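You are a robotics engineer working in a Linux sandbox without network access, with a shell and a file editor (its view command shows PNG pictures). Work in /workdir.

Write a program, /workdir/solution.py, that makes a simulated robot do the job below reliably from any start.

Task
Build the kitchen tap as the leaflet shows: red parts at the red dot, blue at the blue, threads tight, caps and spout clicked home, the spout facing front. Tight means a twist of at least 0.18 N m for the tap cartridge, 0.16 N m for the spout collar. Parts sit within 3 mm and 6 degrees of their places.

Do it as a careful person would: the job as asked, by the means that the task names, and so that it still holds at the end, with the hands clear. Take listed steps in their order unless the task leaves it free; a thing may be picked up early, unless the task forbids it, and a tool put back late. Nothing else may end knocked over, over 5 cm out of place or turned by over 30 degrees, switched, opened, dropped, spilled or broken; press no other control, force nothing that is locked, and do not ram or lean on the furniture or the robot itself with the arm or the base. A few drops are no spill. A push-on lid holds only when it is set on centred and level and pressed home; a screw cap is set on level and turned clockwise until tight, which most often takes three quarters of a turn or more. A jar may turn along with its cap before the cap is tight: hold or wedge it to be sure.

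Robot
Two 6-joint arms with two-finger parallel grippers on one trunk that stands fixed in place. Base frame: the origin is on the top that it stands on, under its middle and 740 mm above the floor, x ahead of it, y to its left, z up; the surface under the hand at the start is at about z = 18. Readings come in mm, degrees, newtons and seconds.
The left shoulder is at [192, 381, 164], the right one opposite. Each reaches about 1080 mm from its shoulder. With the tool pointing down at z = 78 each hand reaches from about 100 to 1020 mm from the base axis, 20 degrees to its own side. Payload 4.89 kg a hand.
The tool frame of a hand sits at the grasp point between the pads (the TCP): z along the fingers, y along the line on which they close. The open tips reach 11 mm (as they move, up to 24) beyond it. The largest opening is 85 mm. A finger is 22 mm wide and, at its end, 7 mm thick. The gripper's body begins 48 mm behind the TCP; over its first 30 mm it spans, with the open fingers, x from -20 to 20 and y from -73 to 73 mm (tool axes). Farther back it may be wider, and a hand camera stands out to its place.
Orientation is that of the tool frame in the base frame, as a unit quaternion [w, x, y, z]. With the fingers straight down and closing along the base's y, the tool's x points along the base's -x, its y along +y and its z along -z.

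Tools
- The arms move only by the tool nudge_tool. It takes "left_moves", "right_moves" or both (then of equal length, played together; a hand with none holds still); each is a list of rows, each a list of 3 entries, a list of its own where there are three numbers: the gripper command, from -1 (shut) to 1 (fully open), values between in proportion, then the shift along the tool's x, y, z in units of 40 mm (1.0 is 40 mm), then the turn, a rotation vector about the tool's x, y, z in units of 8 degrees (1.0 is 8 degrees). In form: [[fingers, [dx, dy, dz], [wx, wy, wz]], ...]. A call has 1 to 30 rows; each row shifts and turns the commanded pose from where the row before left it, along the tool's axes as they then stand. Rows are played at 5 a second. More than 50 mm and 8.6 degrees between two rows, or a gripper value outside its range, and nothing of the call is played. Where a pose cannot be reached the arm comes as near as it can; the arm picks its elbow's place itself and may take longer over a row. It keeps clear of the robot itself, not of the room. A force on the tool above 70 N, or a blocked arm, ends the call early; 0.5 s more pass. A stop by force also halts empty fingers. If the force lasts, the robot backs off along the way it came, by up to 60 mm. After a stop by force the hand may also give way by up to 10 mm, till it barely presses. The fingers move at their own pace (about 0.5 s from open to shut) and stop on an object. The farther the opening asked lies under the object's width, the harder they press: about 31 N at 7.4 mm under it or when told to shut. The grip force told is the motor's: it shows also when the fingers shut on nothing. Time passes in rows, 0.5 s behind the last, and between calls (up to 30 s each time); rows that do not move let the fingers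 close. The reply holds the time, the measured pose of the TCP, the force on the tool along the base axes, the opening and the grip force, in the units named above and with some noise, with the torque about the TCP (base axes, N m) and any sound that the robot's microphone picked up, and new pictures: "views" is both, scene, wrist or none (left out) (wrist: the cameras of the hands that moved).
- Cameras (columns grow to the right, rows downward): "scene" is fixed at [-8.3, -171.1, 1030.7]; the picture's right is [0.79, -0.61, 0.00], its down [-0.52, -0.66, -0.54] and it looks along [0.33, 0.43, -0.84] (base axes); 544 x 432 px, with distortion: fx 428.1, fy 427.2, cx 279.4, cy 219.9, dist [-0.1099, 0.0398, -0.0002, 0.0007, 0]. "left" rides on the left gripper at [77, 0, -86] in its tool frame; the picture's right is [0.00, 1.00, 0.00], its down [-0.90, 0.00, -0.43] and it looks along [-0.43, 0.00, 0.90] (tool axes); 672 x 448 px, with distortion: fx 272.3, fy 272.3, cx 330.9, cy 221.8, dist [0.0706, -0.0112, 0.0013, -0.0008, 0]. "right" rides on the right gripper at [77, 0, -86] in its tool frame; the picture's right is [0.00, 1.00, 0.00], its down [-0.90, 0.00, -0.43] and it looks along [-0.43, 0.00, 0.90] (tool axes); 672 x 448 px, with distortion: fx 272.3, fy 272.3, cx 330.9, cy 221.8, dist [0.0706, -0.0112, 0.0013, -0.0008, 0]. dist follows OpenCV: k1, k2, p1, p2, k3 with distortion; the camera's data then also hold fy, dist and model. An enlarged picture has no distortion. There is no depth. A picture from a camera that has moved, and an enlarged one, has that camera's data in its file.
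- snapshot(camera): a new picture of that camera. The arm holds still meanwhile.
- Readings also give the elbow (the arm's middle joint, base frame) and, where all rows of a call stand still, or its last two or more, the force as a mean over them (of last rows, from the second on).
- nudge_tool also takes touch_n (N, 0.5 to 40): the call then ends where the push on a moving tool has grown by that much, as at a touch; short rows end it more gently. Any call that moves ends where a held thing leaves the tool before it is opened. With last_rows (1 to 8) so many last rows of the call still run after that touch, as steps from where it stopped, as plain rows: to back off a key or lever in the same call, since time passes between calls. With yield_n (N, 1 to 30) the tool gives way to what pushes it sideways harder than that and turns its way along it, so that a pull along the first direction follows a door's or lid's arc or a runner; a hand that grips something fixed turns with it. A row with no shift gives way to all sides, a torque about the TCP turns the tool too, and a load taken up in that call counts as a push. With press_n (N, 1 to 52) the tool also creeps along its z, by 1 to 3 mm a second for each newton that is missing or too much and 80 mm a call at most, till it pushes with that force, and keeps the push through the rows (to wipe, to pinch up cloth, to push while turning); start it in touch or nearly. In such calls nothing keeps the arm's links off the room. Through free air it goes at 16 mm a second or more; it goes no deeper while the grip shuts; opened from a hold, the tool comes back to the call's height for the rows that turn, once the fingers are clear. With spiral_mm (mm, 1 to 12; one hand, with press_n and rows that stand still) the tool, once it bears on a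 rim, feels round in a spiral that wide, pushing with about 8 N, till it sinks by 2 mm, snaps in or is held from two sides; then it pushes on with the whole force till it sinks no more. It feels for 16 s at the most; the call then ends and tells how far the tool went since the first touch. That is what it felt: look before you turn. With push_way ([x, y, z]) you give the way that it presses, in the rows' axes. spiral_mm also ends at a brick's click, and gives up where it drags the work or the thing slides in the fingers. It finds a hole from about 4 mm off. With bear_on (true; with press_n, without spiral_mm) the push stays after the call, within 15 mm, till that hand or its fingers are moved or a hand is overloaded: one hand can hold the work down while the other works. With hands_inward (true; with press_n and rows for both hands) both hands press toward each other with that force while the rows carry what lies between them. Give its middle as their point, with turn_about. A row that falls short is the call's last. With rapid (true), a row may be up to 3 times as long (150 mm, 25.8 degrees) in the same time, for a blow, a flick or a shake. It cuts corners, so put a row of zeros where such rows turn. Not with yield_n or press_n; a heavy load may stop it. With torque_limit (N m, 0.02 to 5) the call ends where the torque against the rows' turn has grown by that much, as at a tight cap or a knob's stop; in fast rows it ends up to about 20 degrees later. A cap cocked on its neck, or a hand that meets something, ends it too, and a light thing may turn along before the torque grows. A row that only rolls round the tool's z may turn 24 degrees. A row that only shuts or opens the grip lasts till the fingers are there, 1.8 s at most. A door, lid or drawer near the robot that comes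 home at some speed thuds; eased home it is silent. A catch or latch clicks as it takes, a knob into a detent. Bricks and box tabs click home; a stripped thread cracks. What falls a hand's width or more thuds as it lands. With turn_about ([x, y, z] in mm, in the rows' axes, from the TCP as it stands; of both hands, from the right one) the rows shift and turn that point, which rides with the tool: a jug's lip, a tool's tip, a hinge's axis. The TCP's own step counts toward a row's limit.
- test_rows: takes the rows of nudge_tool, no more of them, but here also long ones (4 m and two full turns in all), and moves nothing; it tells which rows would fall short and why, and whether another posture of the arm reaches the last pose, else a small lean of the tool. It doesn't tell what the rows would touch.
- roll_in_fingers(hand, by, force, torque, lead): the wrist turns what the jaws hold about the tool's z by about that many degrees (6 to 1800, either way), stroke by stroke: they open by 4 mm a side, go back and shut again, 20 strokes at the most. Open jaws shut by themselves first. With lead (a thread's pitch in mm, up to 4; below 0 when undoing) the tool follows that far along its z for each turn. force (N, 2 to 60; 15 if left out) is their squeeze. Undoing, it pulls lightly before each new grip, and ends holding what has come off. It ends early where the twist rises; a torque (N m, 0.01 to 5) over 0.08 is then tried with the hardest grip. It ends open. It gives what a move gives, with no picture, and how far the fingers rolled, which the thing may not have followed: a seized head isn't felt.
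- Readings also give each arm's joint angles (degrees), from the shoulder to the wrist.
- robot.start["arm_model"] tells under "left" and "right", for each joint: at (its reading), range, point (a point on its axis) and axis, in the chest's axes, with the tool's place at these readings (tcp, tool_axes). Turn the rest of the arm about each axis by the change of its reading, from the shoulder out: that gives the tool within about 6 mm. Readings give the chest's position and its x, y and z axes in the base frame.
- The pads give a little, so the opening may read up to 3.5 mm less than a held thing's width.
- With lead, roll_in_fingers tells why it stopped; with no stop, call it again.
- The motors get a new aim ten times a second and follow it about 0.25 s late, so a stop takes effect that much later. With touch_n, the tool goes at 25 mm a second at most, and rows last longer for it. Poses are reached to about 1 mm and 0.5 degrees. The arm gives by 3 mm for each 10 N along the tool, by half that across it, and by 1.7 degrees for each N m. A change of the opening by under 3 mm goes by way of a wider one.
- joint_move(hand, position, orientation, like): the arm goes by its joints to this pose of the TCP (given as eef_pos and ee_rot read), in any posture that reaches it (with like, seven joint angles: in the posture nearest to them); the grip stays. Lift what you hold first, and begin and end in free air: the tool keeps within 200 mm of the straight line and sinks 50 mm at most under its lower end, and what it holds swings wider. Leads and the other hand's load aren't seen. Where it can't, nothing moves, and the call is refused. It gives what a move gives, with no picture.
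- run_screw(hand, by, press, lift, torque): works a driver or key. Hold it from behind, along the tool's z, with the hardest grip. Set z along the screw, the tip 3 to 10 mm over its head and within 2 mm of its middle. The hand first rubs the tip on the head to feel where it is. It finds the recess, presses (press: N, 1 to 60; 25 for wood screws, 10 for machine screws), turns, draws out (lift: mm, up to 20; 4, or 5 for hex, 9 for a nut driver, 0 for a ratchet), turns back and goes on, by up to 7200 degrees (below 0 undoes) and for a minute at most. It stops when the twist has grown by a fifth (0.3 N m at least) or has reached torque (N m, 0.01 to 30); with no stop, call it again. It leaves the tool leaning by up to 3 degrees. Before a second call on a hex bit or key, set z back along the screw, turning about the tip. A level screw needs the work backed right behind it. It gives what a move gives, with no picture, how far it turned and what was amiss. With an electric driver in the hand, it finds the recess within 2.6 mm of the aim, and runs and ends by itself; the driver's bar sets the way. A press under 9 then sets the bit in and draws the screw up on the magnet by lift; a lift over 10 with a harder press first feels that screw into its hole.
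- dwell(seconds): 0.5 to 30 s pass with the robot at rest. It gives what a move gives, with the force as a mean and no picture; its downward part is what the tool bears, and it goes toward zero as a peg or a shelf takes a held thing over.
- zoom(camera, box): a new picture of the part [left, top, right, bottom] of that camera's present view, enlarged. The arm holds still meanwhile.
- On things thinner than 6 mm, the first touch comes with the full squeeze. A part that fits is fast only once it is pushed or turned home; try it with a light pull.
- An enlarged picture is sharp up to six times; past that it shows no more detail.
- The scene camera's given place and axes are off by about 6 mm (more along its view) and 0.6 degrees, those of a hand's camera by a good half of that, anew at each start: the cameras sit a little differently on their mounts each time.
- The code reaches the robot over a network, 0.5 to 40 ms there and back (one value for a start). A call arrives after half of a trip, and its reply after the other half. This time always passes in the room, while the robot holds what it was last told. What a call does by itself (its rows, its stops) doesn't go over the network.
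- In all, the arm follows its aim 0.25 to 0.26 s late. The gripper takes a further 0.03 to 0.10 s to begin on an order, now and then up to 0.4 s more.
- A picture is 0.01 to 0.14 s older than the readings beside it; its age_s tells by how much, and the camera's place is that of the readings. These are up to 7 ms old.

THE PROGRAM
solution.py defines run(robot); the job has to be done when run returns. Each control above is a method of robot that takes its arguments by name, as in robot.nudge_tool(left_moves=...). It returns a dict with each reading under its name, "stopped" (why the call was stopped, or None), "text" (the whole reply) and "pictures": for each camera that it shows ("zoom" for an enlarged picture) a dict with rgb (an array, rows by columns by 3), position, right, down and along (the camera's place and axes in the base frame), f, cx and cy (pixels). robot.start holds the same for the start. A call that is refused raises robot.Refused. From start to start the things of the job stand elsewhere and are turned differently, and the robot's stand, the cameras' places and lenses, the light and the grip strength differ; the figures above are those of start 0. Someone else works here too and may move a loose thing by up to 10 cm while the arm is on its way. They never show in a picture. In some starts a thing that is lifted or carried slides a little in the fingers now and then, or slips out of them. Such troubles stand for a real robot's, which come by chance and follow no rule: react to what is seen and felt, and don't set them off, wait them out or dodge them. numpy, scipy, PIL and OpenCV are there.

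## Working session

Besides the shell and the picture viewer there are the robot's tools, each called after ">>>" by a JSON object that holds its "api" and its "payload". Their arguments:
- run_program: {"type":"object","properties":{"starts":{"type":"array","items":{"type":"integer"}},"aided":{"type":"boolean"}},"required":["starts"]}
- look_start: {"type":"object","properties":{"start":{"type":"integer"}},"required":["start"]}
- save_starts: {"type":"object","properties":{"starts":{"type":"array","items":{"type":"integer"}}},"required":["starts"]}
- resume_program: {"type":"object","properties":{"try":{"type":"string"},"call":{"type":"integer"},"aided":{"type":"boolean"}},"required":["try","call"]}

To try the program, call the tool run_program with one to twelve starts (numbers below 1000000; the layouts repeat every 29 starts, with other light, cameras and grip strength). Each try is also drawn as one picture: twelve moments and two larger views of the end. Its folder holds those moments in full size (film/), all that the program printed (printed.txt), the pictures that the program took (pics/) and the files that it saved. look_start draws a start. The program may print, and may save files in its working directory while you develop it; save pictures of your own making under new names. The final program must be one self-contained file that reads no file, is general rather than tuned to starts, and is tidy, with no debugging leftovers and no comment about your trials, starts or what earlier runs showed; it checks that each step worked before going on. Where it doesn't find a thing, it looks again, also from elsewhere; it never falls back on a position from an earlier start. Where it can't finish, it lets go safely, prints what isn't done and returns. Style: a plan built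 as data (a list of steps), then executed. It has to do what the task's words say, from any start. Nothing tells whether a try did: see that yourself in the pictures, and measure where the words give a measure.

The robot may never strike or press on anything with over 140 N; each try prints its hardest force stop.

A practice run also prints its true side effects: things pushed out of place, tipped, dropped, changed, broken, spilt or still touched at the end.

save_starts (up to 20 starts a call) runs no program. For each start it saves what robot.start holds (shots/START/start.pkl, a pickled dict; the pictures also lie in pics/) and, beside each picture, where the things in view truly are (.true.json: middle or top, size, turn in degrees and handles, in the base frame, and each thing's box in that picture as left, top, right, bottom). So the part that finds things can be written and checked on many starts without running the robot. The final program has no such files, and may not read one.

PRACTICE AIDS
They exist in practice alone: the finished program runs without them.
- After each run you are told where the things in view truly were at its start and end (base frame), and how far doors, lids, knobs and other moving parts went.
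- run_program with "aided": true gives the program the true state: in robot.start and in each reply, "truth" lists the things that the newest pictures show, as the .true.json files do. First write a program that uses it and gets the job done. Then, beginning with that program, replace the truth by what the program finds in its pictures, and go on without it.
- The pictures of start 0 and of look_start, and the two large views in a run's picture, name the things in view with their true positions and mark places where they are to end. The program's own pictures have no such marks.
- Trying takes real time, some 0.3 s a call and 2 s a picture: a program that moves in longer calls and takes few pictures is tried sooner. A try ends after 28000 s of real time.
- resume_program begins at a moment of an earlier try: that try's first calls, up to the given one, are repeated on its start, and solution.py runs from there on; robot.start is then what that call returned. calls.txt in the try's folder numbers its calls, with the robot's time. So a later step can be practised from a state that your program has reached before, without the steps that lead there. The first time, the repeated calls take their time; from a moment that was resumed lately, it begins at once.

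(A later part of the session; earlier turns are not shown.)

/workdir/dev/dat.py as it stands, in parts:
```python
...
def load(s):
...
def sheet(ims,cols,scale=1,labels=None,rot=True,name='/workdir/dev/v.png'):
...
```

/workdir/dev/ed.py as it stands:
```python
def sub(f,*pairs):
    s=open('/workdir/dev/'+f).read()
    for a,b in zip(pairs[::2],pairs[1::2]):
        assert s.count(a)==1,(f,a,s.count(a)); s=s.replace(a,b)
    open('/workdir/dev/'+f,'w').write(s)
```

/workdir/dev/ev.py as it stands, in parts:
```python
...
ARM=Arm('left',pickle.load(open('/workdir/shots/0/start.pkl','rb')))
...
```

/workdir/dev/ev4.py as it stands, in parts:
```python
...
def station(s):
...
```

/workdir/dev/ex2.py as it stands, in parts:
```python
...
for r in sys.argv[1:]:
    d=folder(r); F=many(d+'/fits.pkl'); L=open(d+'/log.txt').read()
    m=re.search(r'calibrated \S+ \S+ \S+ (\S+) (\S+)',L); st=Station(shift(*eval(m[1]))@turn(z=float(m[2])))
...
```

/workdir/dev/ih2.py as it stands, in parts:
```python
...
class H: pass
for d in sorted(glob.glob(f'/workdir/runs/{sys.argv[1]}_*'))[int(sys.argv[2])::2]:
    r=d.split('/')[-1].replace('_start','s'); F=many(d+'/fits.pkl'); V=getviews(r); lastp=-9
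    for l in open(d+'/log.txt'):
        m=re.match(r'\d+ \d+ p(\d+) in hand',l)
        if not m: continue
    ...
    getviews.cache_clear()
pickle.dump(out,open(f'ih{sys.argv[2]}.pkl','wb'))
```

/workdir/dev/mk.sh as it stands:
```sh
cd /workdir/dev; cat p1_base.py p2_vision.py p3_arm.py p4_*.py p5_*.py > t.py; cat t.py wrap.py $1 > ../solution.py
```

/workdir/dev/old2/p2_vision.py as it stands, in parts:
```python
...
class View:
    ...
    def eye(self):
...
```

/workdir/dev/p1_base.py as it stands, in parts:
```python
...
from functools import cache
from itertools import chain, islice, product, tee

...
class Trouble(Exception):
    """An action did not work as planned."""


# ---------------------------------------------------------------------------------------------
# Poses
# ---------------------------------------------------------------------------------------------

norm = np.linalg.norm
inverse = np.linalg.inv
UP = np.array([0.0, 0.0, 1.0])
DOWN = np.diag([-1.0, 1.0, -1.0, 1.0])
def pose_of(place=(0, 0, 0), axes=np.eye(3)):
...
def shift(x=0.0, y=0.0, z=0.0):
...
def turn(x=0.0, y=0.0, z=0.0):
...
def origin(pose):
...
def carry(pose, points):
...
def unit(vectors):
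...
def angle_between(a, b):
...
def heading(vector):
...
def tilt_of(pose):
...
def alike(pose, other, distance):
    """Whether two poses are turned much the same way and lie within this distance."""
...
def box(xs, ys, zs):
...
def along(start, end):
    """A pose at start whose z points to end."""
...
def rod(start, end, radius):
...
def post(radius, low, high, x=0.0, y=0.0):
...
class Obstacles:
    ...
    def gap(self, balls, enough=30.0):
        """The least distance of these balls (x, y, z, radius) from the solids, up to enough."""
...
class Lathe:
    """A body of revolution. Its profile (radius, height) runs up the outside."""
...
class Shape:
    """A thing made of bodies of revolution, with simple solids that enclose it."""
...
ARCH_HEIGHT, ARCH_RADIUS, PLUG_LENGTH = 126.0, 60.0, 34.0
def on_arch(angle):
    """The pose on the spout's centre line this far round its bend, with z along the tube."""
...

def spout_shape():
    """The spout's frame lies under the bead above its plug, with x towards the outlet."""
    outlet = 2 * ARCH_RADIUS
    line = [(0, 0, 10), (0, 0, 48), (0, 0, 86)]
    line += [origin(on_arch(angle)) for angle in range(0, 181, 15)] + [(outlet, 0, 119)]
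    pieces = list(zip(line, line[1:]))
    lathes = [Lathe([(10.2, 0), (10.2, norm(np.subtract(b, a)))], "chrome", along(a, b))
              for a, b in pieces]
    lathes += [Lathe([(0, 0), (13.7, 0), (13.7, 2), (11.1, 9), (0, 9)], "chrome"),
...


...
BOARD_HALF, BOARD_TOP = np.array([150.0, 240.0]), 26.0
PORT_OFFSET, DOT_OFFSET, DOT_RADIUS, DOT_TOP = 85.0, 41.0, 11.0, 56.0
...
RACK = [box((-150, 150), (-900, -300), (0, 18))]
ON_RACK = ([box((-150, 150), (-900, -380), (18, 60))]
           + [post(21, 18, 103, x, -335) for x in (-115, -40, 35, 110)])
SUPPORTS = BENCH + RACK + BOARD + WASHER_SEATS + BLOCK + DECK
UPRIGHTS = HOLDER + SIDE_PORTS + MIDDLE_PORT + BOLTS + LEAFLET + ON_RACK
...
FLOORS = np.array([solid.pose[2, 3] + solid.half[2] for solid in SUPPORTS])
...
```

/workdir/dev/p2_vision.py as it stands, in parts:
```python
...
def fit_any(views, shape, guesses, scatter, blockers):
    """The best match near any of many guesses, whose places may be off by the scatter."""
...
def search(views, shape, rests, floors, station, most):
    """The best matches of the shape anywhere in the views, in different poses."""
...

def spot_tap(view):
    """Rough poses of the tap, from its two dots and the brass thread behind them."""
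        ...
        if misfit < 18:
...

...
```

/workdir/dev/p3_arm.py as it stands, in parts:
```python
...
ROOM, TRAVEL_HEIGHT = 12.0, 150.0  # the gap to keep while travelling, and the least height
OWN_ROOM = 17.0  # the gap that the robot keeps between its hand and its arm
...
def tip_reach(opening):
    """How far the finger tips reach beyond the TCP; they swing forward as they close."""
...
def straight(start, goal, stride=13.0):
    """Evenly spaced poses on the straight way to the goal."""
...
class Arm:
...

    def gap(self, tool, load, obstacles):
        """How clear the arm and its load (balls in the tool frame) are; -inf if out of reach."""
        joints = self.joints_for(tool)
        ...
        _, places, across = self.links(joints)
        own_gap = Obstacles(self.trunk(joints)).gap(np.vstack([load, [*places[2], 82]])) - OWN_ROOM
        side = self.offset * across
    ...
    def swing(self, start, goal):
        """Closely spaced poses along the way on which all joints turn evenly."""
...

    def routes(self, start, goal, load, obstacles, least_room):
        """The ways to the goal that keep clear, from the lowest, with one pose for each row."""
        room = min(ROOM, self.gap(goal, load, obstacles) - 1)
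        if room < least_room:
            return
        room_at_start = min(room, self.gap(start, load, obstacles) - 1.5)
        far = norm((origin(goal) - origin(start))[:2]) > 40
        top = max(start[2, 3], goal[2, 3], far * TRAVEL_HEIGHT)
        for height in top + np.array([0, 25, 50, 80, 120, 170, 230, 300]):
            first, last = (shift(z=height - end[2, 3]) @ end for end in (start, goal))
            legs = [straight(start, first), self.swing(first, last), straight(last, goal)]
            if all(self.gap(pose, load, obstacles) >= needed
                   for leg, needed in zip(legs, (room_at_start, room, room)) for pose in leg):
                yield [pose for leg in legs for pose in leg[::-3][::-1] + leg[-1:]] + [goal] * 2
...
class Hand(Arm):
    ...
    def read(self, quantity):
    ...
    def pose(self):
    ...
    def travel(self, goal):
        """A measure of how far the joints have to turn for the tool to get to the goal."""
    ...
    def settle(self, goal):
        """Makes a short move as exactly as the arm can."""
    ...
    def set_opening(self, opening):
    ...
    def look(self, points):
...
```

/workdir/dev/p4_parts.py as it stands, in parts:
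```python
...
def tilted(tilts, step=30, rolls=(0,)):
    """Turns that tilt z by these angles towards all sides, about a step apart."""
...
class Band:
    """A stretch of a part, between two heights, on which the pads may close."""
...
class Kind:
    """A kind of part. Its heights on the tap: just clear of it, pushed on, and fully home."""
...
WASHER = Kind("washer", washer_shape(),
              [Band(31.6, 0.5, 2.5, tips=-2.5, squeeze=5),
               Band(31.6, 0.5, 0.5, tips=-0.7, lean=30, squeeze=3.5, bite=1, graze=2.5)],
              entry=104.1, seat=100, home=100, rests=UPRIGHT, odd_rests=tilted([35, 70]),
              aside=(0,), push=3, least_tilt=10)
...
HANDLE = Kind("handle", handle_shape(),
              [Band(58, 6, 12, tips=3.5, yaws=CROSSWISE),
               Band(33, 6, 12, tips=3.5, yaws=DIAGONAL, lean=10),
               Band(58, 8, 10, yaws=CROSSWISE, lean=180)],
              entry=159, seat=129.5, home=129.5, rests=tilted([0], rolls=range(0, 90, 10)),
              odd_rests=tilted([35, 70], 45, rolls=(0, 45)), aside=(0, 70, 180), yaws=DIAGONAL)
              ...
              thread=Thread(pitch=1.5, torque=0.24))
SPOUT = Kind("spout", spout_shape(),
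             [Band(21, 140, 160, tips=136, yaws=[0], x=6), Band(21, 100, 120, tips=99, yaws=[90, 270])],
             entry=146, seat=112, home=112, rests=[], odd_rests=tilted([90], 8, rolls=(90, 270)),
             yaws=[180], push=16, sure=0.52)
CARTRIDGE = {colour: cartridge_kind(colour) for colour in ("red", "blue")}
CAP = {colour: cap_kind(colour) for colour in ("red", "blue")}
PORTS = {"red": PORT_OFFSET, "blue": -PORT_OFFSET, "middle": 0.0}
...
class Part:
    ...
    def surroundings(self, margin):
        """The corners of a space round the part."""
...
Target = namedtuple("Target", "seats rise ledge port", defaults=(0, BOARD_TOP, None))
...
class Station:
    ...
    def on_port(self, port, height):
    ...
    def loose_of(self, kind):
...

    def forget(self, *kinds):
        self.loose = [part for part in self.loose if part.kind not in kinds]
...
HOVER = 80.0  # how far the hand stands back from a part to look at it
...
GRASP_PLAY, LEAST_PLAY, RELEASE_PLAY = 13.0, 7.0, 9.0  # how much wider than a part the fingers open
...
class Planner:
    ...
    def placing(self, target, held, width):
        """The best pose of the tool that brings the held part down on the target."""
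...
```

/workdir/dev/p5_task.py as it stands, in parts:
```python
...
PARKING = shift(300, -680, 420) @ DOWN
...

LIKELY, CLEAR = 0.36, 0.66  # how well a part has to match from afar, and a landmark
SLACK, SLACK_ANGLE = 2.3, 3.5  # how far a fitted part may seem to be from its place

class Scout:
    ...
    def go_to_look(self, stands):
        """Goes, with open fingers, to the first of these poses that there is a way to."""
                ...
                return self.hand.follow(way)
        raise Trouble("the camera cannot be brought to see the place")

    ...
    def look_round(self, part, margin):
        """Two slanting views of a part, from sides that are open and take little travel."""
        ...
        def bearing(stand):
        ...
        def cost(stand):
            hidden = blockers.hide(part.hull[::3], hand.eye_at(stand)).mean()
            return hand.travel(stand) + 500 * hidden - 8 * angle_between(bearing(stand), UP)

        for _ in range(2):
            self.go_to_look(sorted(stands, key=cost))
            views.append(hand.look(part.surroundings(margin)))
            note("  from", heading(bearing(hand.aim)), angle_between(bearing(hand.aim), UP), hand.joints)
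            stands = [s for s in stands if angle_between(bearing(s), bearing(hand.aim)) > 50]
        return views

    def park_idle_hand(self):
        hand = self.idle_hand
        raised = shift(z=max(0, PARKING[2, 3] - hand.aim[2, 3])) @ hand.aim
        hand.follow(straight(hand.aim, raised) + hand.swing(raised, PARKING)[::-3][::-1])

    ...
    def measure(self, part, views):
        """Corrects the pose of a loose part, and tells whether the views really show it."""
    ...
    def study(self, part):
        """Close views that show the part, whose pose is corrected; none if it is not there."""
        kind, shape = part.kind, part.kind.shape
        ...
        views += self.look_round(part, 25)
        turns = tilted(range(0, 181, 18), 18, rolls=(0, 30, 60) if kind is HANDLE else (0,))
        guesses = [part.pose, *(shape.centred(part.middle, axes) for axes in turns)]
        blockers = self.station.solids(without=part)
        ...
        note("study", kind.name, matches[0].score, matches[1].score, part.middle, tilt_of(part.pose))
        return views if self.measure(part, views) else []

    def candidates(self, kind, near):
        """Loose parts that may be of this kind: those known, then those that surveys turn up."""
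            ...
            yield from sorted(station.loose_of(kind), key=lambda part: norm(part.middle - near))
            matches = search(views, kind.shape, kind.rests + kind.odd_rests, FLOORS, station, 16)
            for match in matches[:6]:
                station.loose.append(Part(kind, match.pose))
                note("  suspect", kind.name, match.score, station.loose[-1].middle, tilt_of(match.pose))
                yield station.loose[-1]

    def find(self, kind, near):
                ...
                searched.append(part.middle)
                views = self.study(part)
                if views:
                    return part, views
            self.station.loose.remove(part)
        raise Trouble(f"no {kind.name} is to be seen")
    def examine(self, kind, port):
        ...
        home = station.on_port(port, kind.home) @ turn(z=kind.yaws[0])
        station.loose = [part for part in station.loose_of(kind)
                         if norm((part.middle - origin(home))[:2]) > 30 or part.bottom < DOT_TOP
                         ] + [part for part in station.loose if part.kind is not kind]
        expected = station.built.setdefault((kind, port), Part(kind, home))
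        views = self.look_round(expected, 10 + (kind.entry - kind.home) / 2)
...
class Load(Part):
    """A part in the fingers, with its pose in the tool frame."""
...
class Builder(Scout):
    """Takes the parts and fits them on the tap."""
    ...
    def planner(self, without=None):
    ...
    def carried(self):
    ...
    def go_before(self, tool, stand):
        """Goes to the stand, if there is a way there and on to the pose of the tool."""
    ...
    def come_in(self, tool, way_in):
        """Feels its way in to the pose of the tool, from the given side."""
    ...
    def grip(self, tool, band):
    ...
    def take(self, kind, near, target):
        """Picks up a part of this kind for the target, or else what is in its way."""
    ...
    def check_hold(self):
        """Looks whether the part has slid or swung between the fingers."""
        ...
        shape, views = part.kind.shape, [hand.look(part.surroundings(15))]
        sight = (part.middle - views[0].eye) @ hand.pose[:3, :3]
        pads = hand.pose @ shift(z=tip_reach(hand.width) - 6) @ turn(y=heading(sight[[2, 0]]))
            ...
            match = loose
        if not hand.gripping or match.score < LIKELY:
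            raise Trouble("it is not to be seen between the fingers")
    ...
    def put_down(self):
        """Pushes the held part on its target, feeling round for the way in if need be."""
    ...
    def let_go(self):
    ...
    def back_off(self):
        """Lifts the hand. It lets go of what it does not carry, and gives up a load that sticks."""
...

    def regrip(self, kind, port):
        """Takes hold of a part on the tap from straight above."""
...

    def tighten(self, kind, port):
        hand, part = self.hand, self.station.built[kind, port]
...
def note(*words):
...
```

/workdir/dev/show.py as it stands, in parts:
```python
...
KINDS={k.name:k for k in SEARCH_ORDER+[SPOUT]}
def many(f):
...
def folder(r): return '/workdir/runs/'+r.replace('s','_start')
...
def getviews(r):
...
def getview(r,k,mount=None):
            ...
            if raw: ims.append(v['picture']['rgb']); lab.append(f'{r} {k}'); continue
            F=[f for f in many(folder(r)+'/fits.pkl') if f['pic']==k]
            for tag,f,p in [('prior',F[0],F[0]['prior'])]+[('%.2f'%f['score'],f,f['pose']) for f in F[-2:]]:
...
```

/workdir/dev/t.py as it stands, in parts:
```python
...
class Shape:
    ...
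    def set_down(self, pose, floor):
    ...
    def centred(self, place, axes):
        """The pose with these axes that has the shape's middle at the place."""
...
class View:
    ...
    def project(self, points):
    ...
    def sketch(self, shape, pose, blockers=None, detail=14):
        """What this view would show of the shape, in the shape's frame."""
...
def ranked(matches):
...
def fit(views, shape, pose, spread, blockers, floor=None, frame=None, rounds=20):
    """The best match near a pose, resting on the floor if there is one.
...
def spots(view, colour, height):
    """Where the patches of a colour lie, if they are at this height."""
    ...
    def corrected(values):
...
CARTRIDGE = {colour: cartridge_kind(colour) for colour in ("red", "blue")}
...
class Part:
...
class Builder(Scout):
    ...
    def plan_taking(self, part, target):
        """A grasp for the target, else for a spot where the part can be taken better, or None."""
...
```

View /workdir/dev/v.png

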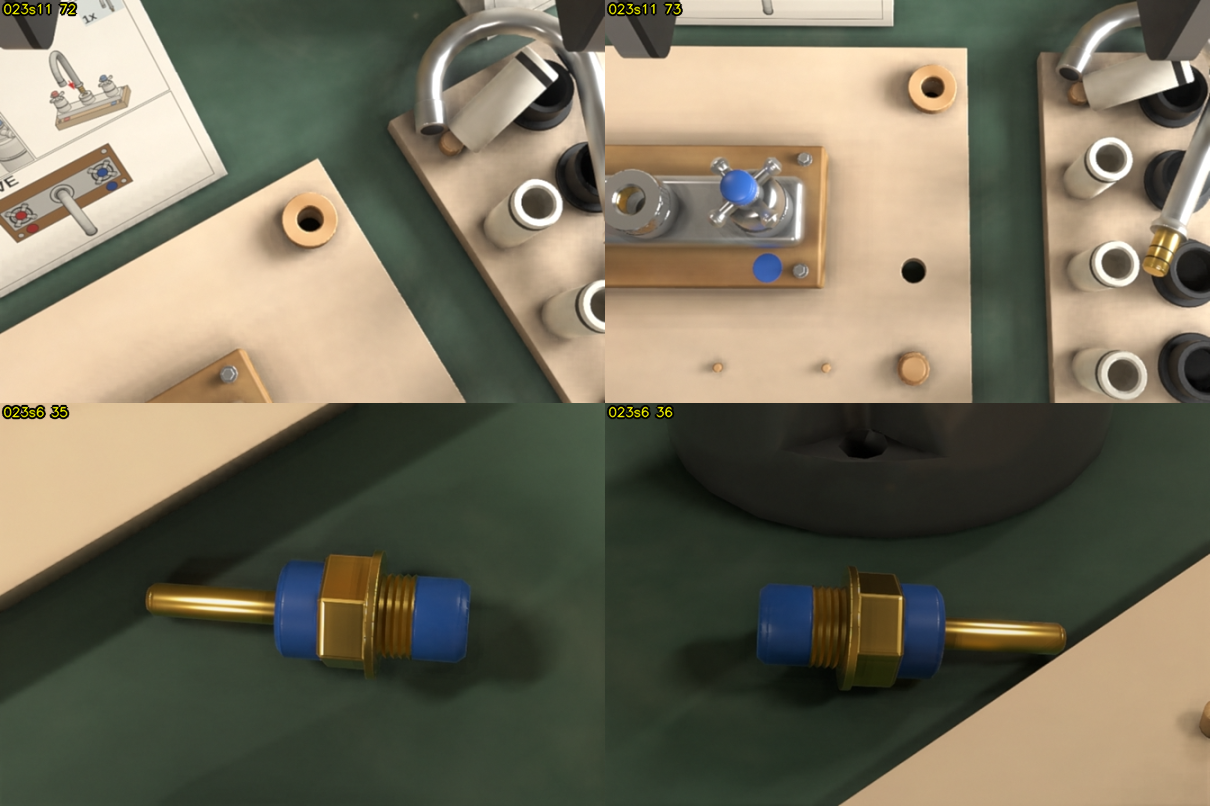

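```bash
cd /workdir/dev; mkdir -p old3; cp p[1-5]_*.py old3/; python3 - <<'E'
from ed import sub
sub('p3_arm.py',
'''    def gap(self, tool, load, obstacles):
''','''    def gap(self, tool, load, obstacles, own_room=OWN_ROOM):
''',
"[*places[2], 82]])) - OWN_ROOM","[*places[2], 82]])) - own_room",
'''        room = min(ROOM, self.gap(goal, load, obstacles) - 1)
        if room < least_room:
            return
        room_at_start = min(room, self.gap(start, load, obstacles) - 1.5)
''','''        def gap(pose):
            return self.gap(pose, load, obstacles, own_room=OWN_ROOM - room)

        room = min(ROOM, self.gap(goal, load, obstacles) - 1)
        if room < least_room:
            return
        room_at_start = min(room, gap(start) - 1.5)
''',
'''        for height in top + np.array([0, 25, 50, 80, 120, 170, 230, 300]):
            first, last = (shift(z=height - end[2, 3]) @ end for end in (start, goal))
            legs = [straight(start, first), self.swing(first, last), straight(last, goal)]
            if all(self.gap(pose, load, obstacles) >= needed
''','''        for slant, rise in product((0, 0.3), (0, 25, 50, 80, 120, 170, 230, 300)):
            first, last = (self.raised(end, top + rise, slant) for end in (start, goal))
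            legs = [straight(start, first), self.swing(first, last), straight(last, goal)]
            if all(gap(pose) >= needed
''',
'''    def routes(self''','''    def raised(self, tool, height, slant=0):
        """The pose lifted to this height, on a line that may slant away from the arm's foot."""
        outwards = unit((origin(tool) - self.base) * [1, 1, 0])
        return shift(*(UP + slant * outwards) * max(0, height - tool[2, 3])) @ tool

    def routes(self''')
sub('p4_parts.py','''    def forget(self''','''    def askew(self, kind, port):
        """The loose parts of this kind that lie on the port without sitting right."""
        return [part for part in self.loose_of(kind) if part.bottom > DOT_TOP
                and norm((part.middle - origin(self.on_port(port, 0)))[:2]) < kind.shape.radius]

    def forget(self''')
sub('p5_task.py',
'''        raised = shift(z=max(0, PARKING[2, 3] - hand.aim[2, 3])) @ hand.aim
''','''        raised = hand.raised(hand.aim, PARKING[2, 3])
''',
'''            return hand.travel(stand) + 500 * hidden - 8 * angle_between(bearing(stand), UP)

        for _ in range(2):
            self.go_to_look(sorted(stands, key=cost))
            views.append(hand.look(part.surroundings(margin)))
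            note("  from", heading(bearing(hand.aim)), angle_between(bearing(hand.aim), UP), hand.joints)
            stands = [s for s in stands if angle_between(bearing(s), bearing(hand.aim)) > 50]
''','''            apart = angle_between(bearing(stand), bearing(hand.aim)) if views else 0
            return (hand.travel(stand) + 500 * hidden - 8 * angle_between(bearing(stand), UP)
                    - 50 * min(apart, 50))

        for _ in range(2):
            self.go_to_look(sorted(stands, key=cost))
            views.append(hand.look(part.surroundings(margin)))
            note("  from", heading(bearing(hand.aim)), angle_between(bearing(hand.aim), UP), hand.joints)
''',
'''            for match in matches[:6]:
''','''            for match in (match for match in matches[:6] if match.score > FAINT):
''',
'''LIKELY, CLEAR = 0.36, 0.66  # how well a part has to match from afar, and a landmark
''','''FAINT, LIKELY, CLEAR = 0.25, 0.36, 0.66  # grades of a match
''',
'''                views = self.study(part)
                if views:
                    return part, views
''','''                with suppress(OutOfSight):
                    return part, self.study(part)
''',
'''        """Close views that show the part, whose pose is corrected; none if it is not there."""''',
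'''        """Close views that show the part, whose pose is corrected."""''',
'''        return views if self.measure(part, views) else []
''','''        if not self.measure(part, views):
            raise OutOfSight("it is not there")
        return views
''',
'''        raise Trouble("the camera cannot be brought''','''        raise OutOfSight("the camera cannot be brought''',
'''        station.loose = [part for part in station.loose_of(kind)
                         if norm((part.middle - origin(home))[:2]) > 30 or part.bottom < DOT_TOP
                         ] + [part for part in station.loose if part.kind is not kind]
''','''        for part in station.askew(kind, port):
            station.loose.remove(part)
''')
sub('p1_base.py','''    """An action did not work as planned."""
''','''    """An action did not work as planned."""


class OutOfSight(Trouble):
    """A thing cannot be seen where it was looked for."""
''')
s=open('p5_task.py').read()
a=s.index('        sight = (part.middle - views[0].eye)'); b=s.index('        if not hand.gripping or match.score < LIKELY:')
s=s[:a]+'''        pads, sight = hand.pose @ shift(z=tip_reach(hand.width) - 6), part.middle - views[0].eye

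        def refit(pose, way, slide, drift, swing):
            sway, frame = 30 / shape.radius, pads @ turn(y=heading((way @ pads[:3, :3])[[2, 0]]))
            spread = (drift, 0.3, slide, sway / 3, sway * swing + 0.5, 0.5)
            return fit(views, shape, pose, spread, [], frame=frame)

        def moved(match):
            return carry(match.pose @ inverse(part.pose), origin(pads)) - origin(pads)

        firm, sunk = refit(part.pose, sight, 0.1, 0.8, 1), refit(part.pose, UP, 4, 0.2, 3)
        match = loose = sunk if moved(sunk)[2] < -2 and sunk.score > firm.score - 0.01 else firm
        for far in (4, 10, 4, 2):
            loose = ranked([loose, refit(loose.pose, sight, far, far, far)])[0]
        note("in hand", part.kind.name, firm.score, moved(firm), sunk.score, moved(sunk), loose.score, moved(loose), tilt_of(inverse(part.pose) @ loose.pose))
        aside = norm(np.cross(moved(loose) - (match is sunk) * moved(sunk), unit(sight)))
        if loose.score > match.score + 0.1 or aside > 2.5:
            match = loose
        note("  chose", "firm" if match is firm else "sunk" if match is sunk else "loose")
'''+s[b:]
a=s.index('    def regrip(self'); b=s.index('    def tighten(self')
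s=s[:a]+'''    def reach_down(self, part, seats, opening):
        """Brings the open fingers straight down round a part on the tap, as if it had these poses."""
        hand, band = self.hand, part.kind.bands[0]
        held = inverse(shift(band.x, 0, band.tips + tip_reach(band.width)) @ DOWN)
        target = Target(seats, ledge=part.kind.ledge)
        tool = self.planner(without=part).placing(target, held, band.width).tool
        self.let_go()
        if tool is None or not alike(hand.pose, tool, 4):
            self.back_off()
            hand.opening = opening
            if tool is None or not self.go_before(tool, shift(z=HOVER) @ tool):
                raise Trouble("it is out of reach")
            self.come_in(tool, -UP)
        return tool

    def regrip(self, kind, port):
        """Takes hold of a part that sits on the tap."""
        part, band = self.station.built[kind, port], kind.bands[0]
        seat = self.station.on_port(port, np.clip(part.pose[2, 3], kind.home, kind.seat))
        seats = [pose_of(origin(seat), turn(z=heading(part.pose[:3, 0]) + yaw)) for yaw in band.yaws]
        self.grip(self.reach_down(part, seats, band.width + GRASP_PLAY), band)

    def centre(self, washer, port):
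        """Slides a washer from the port's rim into its recess by closing the fingers round it."""
        seat, width = self.station.on_port(port, WASHER.seat), WASHER.bands[0].width
        off = (washer.middle - origin(seat))[:2]
        seats = [pose_of(origin(seat), turn(z=heading(off) + side)) for side in (-90, 90)]
        self.hand.settle(self.reach_down(washer, seats, width + GRASP_PLAY + 2 * norm(off)))
        for play in (2 * norm(off) + 4, 1, RELEASE_PLAY):
            self.hand.set_opening(width + play)
            note("centre", self.hand.width, self.hand.read("grip_force"), self.hand.read("ft_force"))

    def set_on(self, kind, port):
        """Fetches a part and pushes it on its port, by way of the board if it has to."""
        if kind is WASHER and self.station.askew(kind, port):
            return self.centre(self.station.askew(kind, port)[0], port)
        for _ in range(4):
            if (kind, port) in self.station.built:
                return
            if not self.held:
                target = self.station.target(kind, port)
                self.take(kind, origin(target.seats[0]), target)
            self.put_down()
            if (kind, port) not in self.station.built:
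                self.back_off()
        raise Trouble("it cannot be taken in a way that fits")

'''+s[b:]
open('p5_task.py','w').write(s)
E
sh mk.sh; grep -h suspect ../runs/020_*/log.txt | awk '{print $6}' | tr '\n' ' '
cat > ih4.py <<'E'
from show import *
import re,collections,t as T
out=collections.defaultdict(list)
class H: pass
for d in sorted(glob.glob(f'/workdir/runs/{sys.argv[1]}_*'))[int(sys.argv[2])::2]:
    r=d.split('/')[-1].replace('_start','s'); F=many(d+'/fits.pkl'); V=getviews(r); lastp=-9
    for l in open(d+'/log.txt'):
        m=re.match(r'\d+ \d+ p(\d+) in hand',l)
        if not m: continue
        k=int(m[1]); again=k==lastp+1; lastp=k
        if again: continue
        f=[x for x in F if x['pic']==k]; kind=KINDS[f[0]['kind']]; v,view=getview(r,k); nm=kind.name.split()[-1]
        mid=kind.shape.middle if nm!='spout' else np.array([59.5,0,83.])
        c=carry(f[0]['prior'],mid); TT=[t for t in v['truth'] if t['name'].endswith(nm)]
        if not TT: continue
        t=min(TT,key=lambda t:norm(c-t['centre'])); R=v['tool'][:3,:3]; X=unit(np.cross(R[:,1],UP))
        beta=180-tilt_of(inverse(v['tool'])@f[0]['prior']); res=[]; P=v['tool']@shift(z=18)
        for pert in (np.eye(4),shift(z=3),shift(z=6)@P@turn(y=5)@inverse(P),shift(*3*X),shift(*-3*X)):
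            B=Builder.__new__(Builder); B.hand=h=H(); h.pose=v['tool']; h.width=v['w']; h.gripping=True; h.look=lambda p:view; N=[]; T.note=lambda *a:N.append(a)
            B.held=Load(kind,inverse(v['tool'])@pert@f[0]['prior'],None)
            try: B.check_hold()
            except Trouble: print('TROUBLE',r,k)
            e=carry(B.carried().pose,mid)-t['centre']; res.append((e@X,e[2],'fsl'.index(N[-1][1][0])))
        out[nm+('L' if beta>50 else '')].append(res)
        if res[0][2]: print(r,k,nm,np.array(res[0]))
    getviews.cache_clear()
pickle.dump(out,open(f'ih{sys.argv[2]}.pkl','wb'))
E
cat > ih5.py <<'E'
import pickle,numpy as np
np.set_printoptions(precision=1,suppress=True,linewidth=200)
A,B=(pickle.load(open(f'ih{k}.pkl','rb')) for k in (0,1))
for k in sorted({*A,*B}):
    v=np.array(A[k]+B[k]); print(k,len(v),*[f"| {n} {abs(v[:,j,0]).mean():.1f}/{abs(v[:,j,0]).max():.1f} z{abs(v[:,j,1]).max():.1f} {np.bincount(v[:,j,2].astype(int),minlength=3)}" for j,n in enumerate(['none','z3','z6r','+x','-x'])])
E
(OMP_NUM_THREADS=1 python3 ih4.py 023 0 & OMP_NUM_THREADS=1 python3 ih4.py 023 1; wait); python3 ih5.py
```

```text
023s15 69 spout [-1.57 -4.48  1.  ]
023s20 34 cartridge [-0.68 -0.14  2.  ]
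023s20 88 spout [-1.09 -2.57  1.  ]
023s9 14 washer [-0.16  0.24  1.  ]
023s19 80 spout [-0.43 -1.97  1.  ]
023s23 69 spout [ -0.16 -10.69   2.  ]
023s5 70 spout [-0.31 -2.11  1.  ]
cap 20 | none 0.5/1.4 z5.2 [20  0  0] | z3 0.5/3.3 z3.5 [ 1 17  2] | z6r 0.8/3.6 z5.2 [ 0 18  2] | +x 0.8/4.2 z13.8 [ 8  1 11] | -x 0.9/3.4 z5.2 [10  0 10]
cartridge 18 | none 0.3/0.8 z0.8 [18  0  0] | z3 0.4/1.0 z3.1 [ 1 17  0] | z6r 0.6/1.0 z3.1 [ 0 17  1] | +x 0.9/2.2 z5.9 [12  1  5] | -x 0.5/1.3 z2.3 [ 7  0 11]
cartridgeL 5 | none 0.6/1.2 z1.5 [4 0 1] | z3 0.5/1.1 z1.5 [0 5 0] | z6r 0.7/1.0 z1.4 [0 5 0] | +x 1.6/3.2 z2.7 [4 0 1] | -x 1.6/2.4 z0.9 [5 0 0]
collar 11 | none 0.3/0.8 z1.2 [11  0  0] | z3 0.3/0.8 z1.4 [ 0 11  0] | z6r 0.3/1.0 z1.1 [ 0 11  0] | +x 0.6/1.5 z1.6 [2 0 9] | -x 0.8/1.9 z2.1 [8 0 3]
handle 20 | none 0.4/0.8 z0.5 [20  0  0] | z3 0.3/1.9 z2.0 [ 1 19  0] | z6r 0.4/1.2 z1.2 [ 0 20  0] | +x 0.9/1.9 z1.8 [12  0  8] | -x 0.9/1.9 z1.6 [ 9  0 11]
shroud 20 | none 0.3/0.5 z0.7 [20  0  0] | z3 0.4/1.3 z2.3 [ 3 17  0] | z6r 0.5/0.9 z1.7 [ 0 20  0] | +x 0.6/1.4 z2.6 [10  0 10] | -x 0.7/1.5 z2.7 [11  0  9]
spout 9 | none 0.7/1.6 z10.7 [4 4 1] | z3 1.0/1.5 z10.1 [3 5 1] | z6r 1.2/2.2 z10.2 [0 5 4] | +x 0.6/1.3 z9.3 [5 0 4] | -x 1.7/2.9 z6.9 [1 5 3]
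washer 23 | none 0.4/1.0 z0.8 [22  1  0] | z3 0.3/1.0 z0.8 [ 0 23  0] | z6r 0.5/1.5 z1.4 [ 0 23  0] | +x 1.1/2.0 z2.2 [19  0  4] | -x 1.0/2.8 z2.2 [ 9  0 14]
```

```bash
cd /workdir/dev; cat mc.py; grep -n "suspect\|study" ../runs/023_start11/log.txt | awk '$6>0.33' | cut -c1-120 | head; OMP_NUM_THREADS=1 python3 - <<'E'
from ev4 import *
st=station(6); k=CARTRIDGE['blue']; st.forget(WASHER,*CARTRIDGE.values())
for tilt,yaw in ((100,119),(77,119),(100,150),(100,90),(100,60),(100,30),(100,0)):
    p=Part(k,k.shape.set_down(k.shape.centred((161,346,12),turn(z=yaw)@turn(y=tilt)),0)); st.loose.append(p)
    ARM.aim=np.eye(4); B=Builder.__new__(Builder); B.hand=ARM; B.station=st; B.barred=[]; tg=st.target(k,'blue'); t0=time.time()
    g=B.plan_taking(p,tg); print(tilt,yaw,g and (round(g.cost),g.band.width,g.target is tg,180-tilt_of(g.tool)),round(time.time()-t0)); st.loose.remove(p)
E
```

```text
from ev4 import *
rng=np.random.default_rng(int(sys.argv[1])); T0=time.time(); out=[]
ORDER=('washer','cartridge','shroud','handle','cap','collar','spout')
TILTS=dict(washer=[0],cartridge=[77,100],shroud=[0,0,90,180],handle=[0,0,0,180],cap=[0,0,90,180],collar=[0,0,0,90,180])
def stage(s,nm,j):
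    st=station(s)
    for n in ORDER:
        ps=sorted([p for p in st.loose if p.kind.name.endswith(n)],key=lambda p:-p.middle[1])
        for i,(p,port) in enumerate(zip(ps,('red','blue') if n not in('collar','spout') else ('middle',))):
            if n==nm and i==min(j,len(ps)-1): return st,p,port
            k=p.kind; st.loose.remove(p); p.pose=st.on_port(port,k.home)@turn(z=k.yaws[0]); st.built[k,port]=p
def solve(st,p,port):
    ARM.aim=np.eye(4); B=Builder.__new__(Builder); B.hand=ARM; B.station=st; B.barred=[]; tg=st.target(p.kind,port)
    try: g=B.plan_taking(p,tg); return 'ok' if g.target is tg else 'aside%d'%round(tilt_of(g.target.seats[0]))
    except Trouble: return 'NONE'
if __name__=='__main__':
  while time.time()-T0<float(sys.argv[2]):
    s,nm,j=rng.integers(29),ORDER[rng.integers(6)],rng.integers(2); st,p,port=stage(s,nm,j); k=p.kind; tilt=rng.choice(TILTS[nm]); m0=p.middle
    for _ in range(200):
        c=m0+(origin(st.on_port(port,0))-m0)*rng.uniform(0,.7)+np.r_[rng.normal(size=2)*35,0]
        fl=[f for f in FLOORS if abs(Obstacles(placed(st.tap,SUPPORTS)).distances(np.array([[*c[:2],f+2]])).min()-2)<.01]
        if not fl: continue
        p.pose=k.shape.set_down(k.shape.centred(c,turn(z=rng.uniform(0,360))@turn(y=tilt)),fl[0])
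        if Obstacles(st.solids(p)).gap(as_balls(np.vstack([p.hull,p.middle])))>-.1: break
    else: continue
    t0=time.time(); r=solve(st,p,port); out.append((s,nm,j,p.pose,tilt,r))
    if r!='ok' and not (tilt==180 and r=='aside'): print(s,nm,port,tilt,r,carry(inverse(st.tap),p.middle).round(),'floor',fl[0],'r',round(norm((p.middle-ARM.base)[:2])),'yaw',round(heading(p.pose[:3,2])),round(time.time()-t0),'s',flush=True)
    pickle.dump(out,open(f'mc{sys.argv[1]}.pkl','wb'))
195:459 1075 p88 study spout 0.37 0.18 [307.0,185.45,40.62] 166.02
312:720 2087 p175 study spout 0.39 0.11 [320.5,366.03,46.54] 164.76
315:732 2122 p180   suspect spout 0.55 [33.16,399.48,15.36] 89.22
341:795 2357 p201 study spout 0.37 0.10 [398.18,203.6,33.54] 175.84
346:804 2391 p204 study spout 0.39 0.15 [389.13,291.02,32.83] 167.30
389:905 2819 p238 study spout 0.44 0.10 [318.64,104.72,42.66] 171.50
399:923 2887 p244 study spout 0.34 0.15 [381.97,126.15,46.73] 160.61
404:933 2927 p247 study spout 0.34 0.13 [333.2,178.47,52.24] 116.51
100 119 (78, 30, False, np.float64(41.885997623727405)) 2
77 119 None 4
100 150 (68, 30, False, np.float64(41.885997623727405)) 2
100 90 (65, 30, False, np.float64(40.00000000013654)) 4
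100 60 None 4
100 30 None 4
100 0 None 4
```

```bash
cd /workdir/dev; OMP_NUM_THREADS=1 python3 - <<'E'
from show import *
import re
L=open(folder('023s11')+'/log.txt').read()
ps=sorted({int(p) for p in re.findall(r'p(\d+)   suspect',L)}); print(ps)
for r,ks in [('023s11',[k for k in range(72,248) if getviews('023s11')[k]['tool'][2,3]>380][:40:3])]+[('023s%d'%s,range(8,12)) for s in (4,5,7,9,13,14)]:
    print(r)
    for k in ks:
        v,V=getview(r,k); print('  ',k,V.eye.round(),[p[:2].round().astype(int).tolist() for p in spots(V,'brass',26)])
    getviews.cache_clear()
E
```

```text
[76, 85, 88, 91, 94, 97, 100, 108, 111, 114, 122, 125, 134, 137, 140, 143, 146, 149, 157, 160, 163, 166, 169, 172, 180, 189, 192, 195, 198, 201, 204, 212, 215, 218, 221, 224, 232, 235, 238, 241, 244, 247]
023s11
   72 [363.  86. 543.] []
   75 [264. 431. 560.] []
   82 [264.  52. 561.] [[323, -151]]
   85 [265. 431. 558.] []
   106 [280. -90. 496.] [[220, -231], [319, -142]]
   118 [362.  85. 543.] []
   121 [264. 430. 558.] []
   131 [265.  48. 560.] [[322, -151]]
   134 [262. 428. 559.] []
   155 [280. -89. 496.] [[319, -141]]
   176 [362.  85. 543.] []
   179 [279. 569. 498.] []
   186 [266.  49. 556.] [[323, -151]]
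   189 [267. 428. 559.] []
023s4
   8 [263. 248. 559.] [[361, 471], [361, 372]]
   9 [263. 248. 559.] [[144, 262]]
   10 [265. 631. 556.] [[360, 409], [361, 508]]
   11 [265. 631. 556.] [[174, 619]]
023s5
   8 [264.  50. 558.] [[361, 270], [361, 171]]
   9 [264.  50. 558.] [[168, 211]]
   10 [264. 429. 558.] [[361, 210], [361, 309], [363, 495]]
   11 [264. 429. 558.] []
023s7
   8 [263.  -1. 560.] [[363, 221], [362, 119]]
   9 [263.  -1. 560.] []
   10 [264. 380. 559.] [[361, 159], [361, 258]]
   11 [264. 380. 559.] []
023s9
   8 [264.  51. 561.] [[362, 270], [362, 169]]
   9 [264.  51. 561.] [[144, 213], [185, 85]]
   10 [266. 430. 561.] [[362, 209], [362, 309]]
   11 [266. 430. 561.] []
023s13
   8 [261. 248. 559.] [[362, 472], [362, 370]]
   9 [261. 248. 559.] []
   10 [265. 630. 559.] [[216, 694], [360, 410], [360, 509]]
   11 [265. 630. 559.] [[181, 529], [212, 692]]
023s14
   8 [265.  50. 559.] [[362, 271]]
   9 [265.  50. 559.] [[182, -54]]
   10 [266. 430. 558.] [[360, 208], [360, 308], [391, 504]]
   11 [266. 430. 558.] []
```

```bash
cd /workdir/dev; python3 - <<'E'
from ed import sub
s=open('p1_base.py').read()
a=s.index('def spout_shape():'); b=s.index('# ------',a)
s=s[:a]+'''def stem_shape():
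    """The spout's straight part. Its frame lies under the bead above the plug."""
    lathes = [Lathe([(0, -PLUG_LENGTH), (9.2, -PLUG_LENGTH), (9.2, 0)], "brass"),
              Lathe([(0, 0), (13.7, 0), (13.7, 2), (11.1, 9), (0, 9)], "chrome"),
              Lathe([(10.2, 10), (10.2, ARCH_HEIGHT)], "chrome")]
    tube = [post(11.5, low, low + 29) for low in np.arange(10, ARCH_HEIGHT, 29)]
    return Shape(lathes, [post(9.2, -PLUG_LENGTH, 0), post(14, 0, 10), *tube])


def spout_shape():
    """The whole spout, in the frame of its stem, with x towards the outlet."""
    stem, outlet = stem_shape(), 2 * ARCH_RADIUS
    line = [origin(on_arch(angle)) for angle in range(0, 181, 15)] + [np.array([outlet, 0, 119])]
    lathes = [Lathe([(10.2, 0), (10.2, norm(b - a))], "chrome", along(a, b))
              for a, b in pairwise(line)]
    lathes += [Lathe([(0, 102.7), (12.2, 102.7), (12.2, 119), (0, 119)], "chrome", shift(outlet))]
    solids = [rod(a, b, 11.5) for a, b in pairwise(line)] + [post(13, 100, 119, outlet)]
    return Shape(stem.lathes + lathes, stem.solids + solids, period=360)


'''+s[b:]
open('p1_base.py','w').write(s)
sub('p1_base.py','islice, product','islice, pairwise, product',
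'''ON_RACK = ([box((-150, 150), (-900, -380), (18, 60))]
           + [post(21, 18, 103, x, -335) for x in (-115, -40, 35, 110)])
''','''ON_RACK = ([box((-150, 150), (-900, -460), (18, 60))]
           + [solid for x in (-115, -40, 35, 110)
              for solid in (post(21, 18, 103, x, -335), post(30, 18, 44, x, -415))])
''')
sub('p2_vision.py','''def spot_tap(view):''','''def crossing(views, colour, near):
    """The place, not far from near, at which two views both show a patch of the colour."""
    pairs = [pair for height in range(5, 130, 5)
             for pair in product(*(spots(view, colour, height) for view in views))]
    misfits = [norm(one - other) + norm(one - near) / 10 for one, other in pairs]
    return np.mean(pairs[np.argmin(misfits)], axis=0) if pairs else near


def spot_tap(view):''')
sub('p4_parts.py','''SPOUT = Kind("spout", spout_shape(),
             [Band(21, 140, 160, tips=136, yaws=[0], x=6), Band(21, 100, 120, tips=99, yaws=[90, 270])],
             entry=146, seat=112, home=112, rests=[], odd_rests=tilted([90], 8, rolls=(90, 270)),
             yaws=[180], push=16, sure=0.52)
''','''SPOUT = Kind("spout", spout_shape(),
             [Band(21, 140, 160, tips=136, yaws=[0], x=6),
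              *(Band(21, low, low + 20, tips=low - 1, yaws=[90, 270]) for low in (100, 70))],
             entry=146, seat=112, home=112, rests=[], odd_rests=[], yaws=[180], push=16, sure=0.52)
STEM = stem_shape()
''')
sub('p5_task.py','''        turns = tilted(range(0, 181, 18), 18, rolls=(0, 30, 60) if kind is HANDLE else (0,))
''','''        turns = tilted(range(0, 181, 18), 18, {HANDLE: (0, 30, 60), SPOUT: ()}.get(kind, (0,)))
''',
'''    def candidates(self''','''    def trace_spout(self, place):
        """The best match for the spout, if the patch of brass seen at this place is its plug."""
        shape, blockers = SPOUT.shape, self.station.solids()
        views = self.look_round(Part(SPOUT, shape.centred(place, turn(x=90))), 30)
        plug = shift(*crossing(views, "brass", place))
        guesses = [plug @ axes @ shift(z=PLUG_LENGTH / 2) for axes in tilted(range(42, 139, 8), 6)]
        stem = fit_any(views, STEM, guesses, (3, 3, 3), blockers)
        guesses = [stem.pose @ turn(z=roll) for roll in range(0, 360, 4)]
        note("stem", origin(plug), stem.score, origin(stem.pose), stem.pose[:3, 2])
        return fit_any(views, shape, guesses, (1, 1, 1), blockers)

    def suspects(self, kind, views):
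        """Matches for a part of this kind that lies in an unusual way or place."""
        if kind is SPOUT:
            for place in chain(*(spots(view, "brass", BOARD_TOP) for view in views)):
                with suppress(OutOfSight):
                    yield self.trace_spout(place)
        else:
            rests = kind.rests + kind.odd_rests
            yield from search(views, kind.shape, rests, FLOORS, self.station, 16)[:6]

    def candidates(self''',
'''            matches = search(views, kind.shape, kind.rests + kind.odd_rests, FLOORS, station, 16)
            for match in (match for match in matches[:6] if match.score > FAINT):
                station.loose.append(Part(kind, match.pose))
                note("  suspect", kind.name, match.score, station.loose[-1].middle, tilt_of(match.pose))
                yield station.loose[-1]
''','''            for match in self.suspects(kind, views):
                note("  suspect", kind.name, match.score, carry(match.pose, kind.shape.middle), tilt_of(match.pose))
                if match.score > FAINT:
                    station.loose.append(Part(kind, match.pose))
                    yield station.loose[-1]
''')
sub('ih4.py',"        mid=kind.shape.middle","        if len(sys.argv)>3 and nm!=sys.argv[3]: continue\n        mid=kind.shape.middle")
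E
sh mk.sh; (OMP_NUM_THREADS=1 python3 ih4.py '0[12][73]' 0 spout & OMP_NUM_THREADS=1 python3 ih4.py '0[12][73]' 1 spout; wait) 2>&1 | tail -12; python3 ih5.py; python3 -V
```

```text
  File "/workdir/dev/show.py", line 6, in many
    with open(f,'rb') as h:
         ~~~~^^^^^^^^
FileNotFoundError: [Errno 2] No such file or directory: '/workdir/runs/013_start11/fits.pkl'
Traceback (most recent call last):
  File "/workdir/dev/ih4.py", line 6, in <module>
    r=d.split('/')[-1].replace('_start','s'); F=many(d+'/fits.pkl'); V=getviews(r); lastp=-9
                                                ~~~~^^^^^^^^^^^^^^^
  File "/workdir/dev/show.py", line 6, in many
    with open(f,'rb') as h:
         ~~~~^^^^^^^^
FileNotFoundError: [Errno 2] No such file or directory: '/workdir/runs/013_start10/fits.pkl'
cap 20 | none 0.5/1.4 z5.2 [20  0  0] | z3 0.5/3.3 z3.5 [ 1 17  2] | z6r 0.8/3.6 z5.2 [ 0 18  2] | +x 0.8/4.2 z13.8 [ 8  1 11] | -x 0.9/3.4 z5.2 [10  0 10]
cartridge 18 | none 0.3/0.8 z0.8 [18  0  0] | z3 0.4/1.0 z3.1 [ 1 17  0] | z6r 0.6/1.0 z3.1 [ 0 17  1] | +x 0.9/2.2 z5.9 [12  1  5] | -x 0.5/1.3 z2.3 [ 7  0 11]
cartridgeL 5 | none 0.6/1.2 z1.5 [4 0 1] | z3 0.5/1.1 z1.5 [0 5 0] | z6r 0.7/1.0 z1.4 [0 5 0] | +x 1.6/3.2 z2.7 [4 0 1] | -x 1.6/2.4 z0.9 [5 0 0]
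collar 11 | none 0.3/0.8 z1.2 [11  0  0] | z3 0.3/0.8 z1.4 [ 0 11  0] | z6r 0.3/1.0 z1.1 [ 0 11  0] | +x 0.6/1.5 z1.6 [2 0 9] | -x 0.8/1.9 z2.1 [8 0 3]
handle 20 | none 0.4/0.8 z0.5 [20  0  0] | z3 0.3/1.9 z2.0 [ 1 19  0] | z6r 0.4/1.2 z1.2 [ 0 20  0] | +x 0.9/1.9 z1.8 [12  0  8] | -x 0.9/1.9 z1.6 [ 9  0 11]
shroud 20 | none 0.3/0.5 z0.7 [20  0  0] | z3 0.4/1.3 z2.3 [ 3 17  0] | z6r 0.5/0.9 z1.7 [ 0 20  0] | +x 0.6/1.4 z2.6 [10  0 10] | -x 0.7/1.5 z2.7 [11  0  9]
spout 9 | none 0.7/1.6 z10.7 [4 4 1] | z3 1.0/1.5 z10.1 [3 5 1] | z6r 1.2/2.2 z10.2 [0 5 4] | +x 0.6/1.3 z9.3 [5 0 4] | -x 1.7/2.9 z6.9 [1 5 3]
washer 23 | none 0.4/1.0 z0.8 [22  1  0] | z3 0.3/1.0 z0.8 [ 0 23  0] | z6r 0.5/1.5 z1.4 [ 0 23  0] | +x 1.1/2.0 z2.2 [19  0  4] | -x 1.0/2.8 z2.2 [ 9  0 14]
Python 3.13.15
```

```bash
cd /workdir/dev; (OMP_NUM_THREADS=1 python3 ih4.py 023 0 spout & OMP_NUM_THREADS=1 python3 ih4.py 023 1 spout; wait) 2>&1 | tail -12; python3 ih5.py; OMP_NUM_THREADS=1 python3 - <<'E'
from show import *
ims=[]
for r,k in (('023s23',69),('023s15',69),('023s23',68),('023s23',71)):
    v,V=getview(r,k); f=[f for f in many(folder(r)+'/fits.pkl') if f['pic']>=k][0]; im=v['picture']['rgb'].copy()
    if k==71: f=dict(pose=shift(348,240,112)@turn(z=181))
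    for p in V.project(carry(f['pose'],V.sketch(SPOUT.shape,f['pose'],[]).edges)): cv2.circle(im,tuple((p*16).astype(int)),14,(255,0,255),-1,cv2.LINE_AA,4)
    ims.append(im)
sheet(ims,2,1,list('abcd'))
E
```

```text
023s15 69 spout [-1.31 -1.73  1.  ]
023s20 88 spout [-0.3  -3.06  2.  ]
023s4 70 spout [-0.6  -4.31  1.  ]
023s5 70 spout [-0.91 -4.04  2.  ]
spout 9 | none 0.8/1.3 z4.3 [5 2 2] | z3 0.8/1.3 z4.7 [3 4 2] | z6r 1.1/3.8 z7.4 [0 5 4] | +x 0.6/1.1 z10.2 [4 0 5] | -x 1.6/3.0 z15.4 [1 5 3]
```

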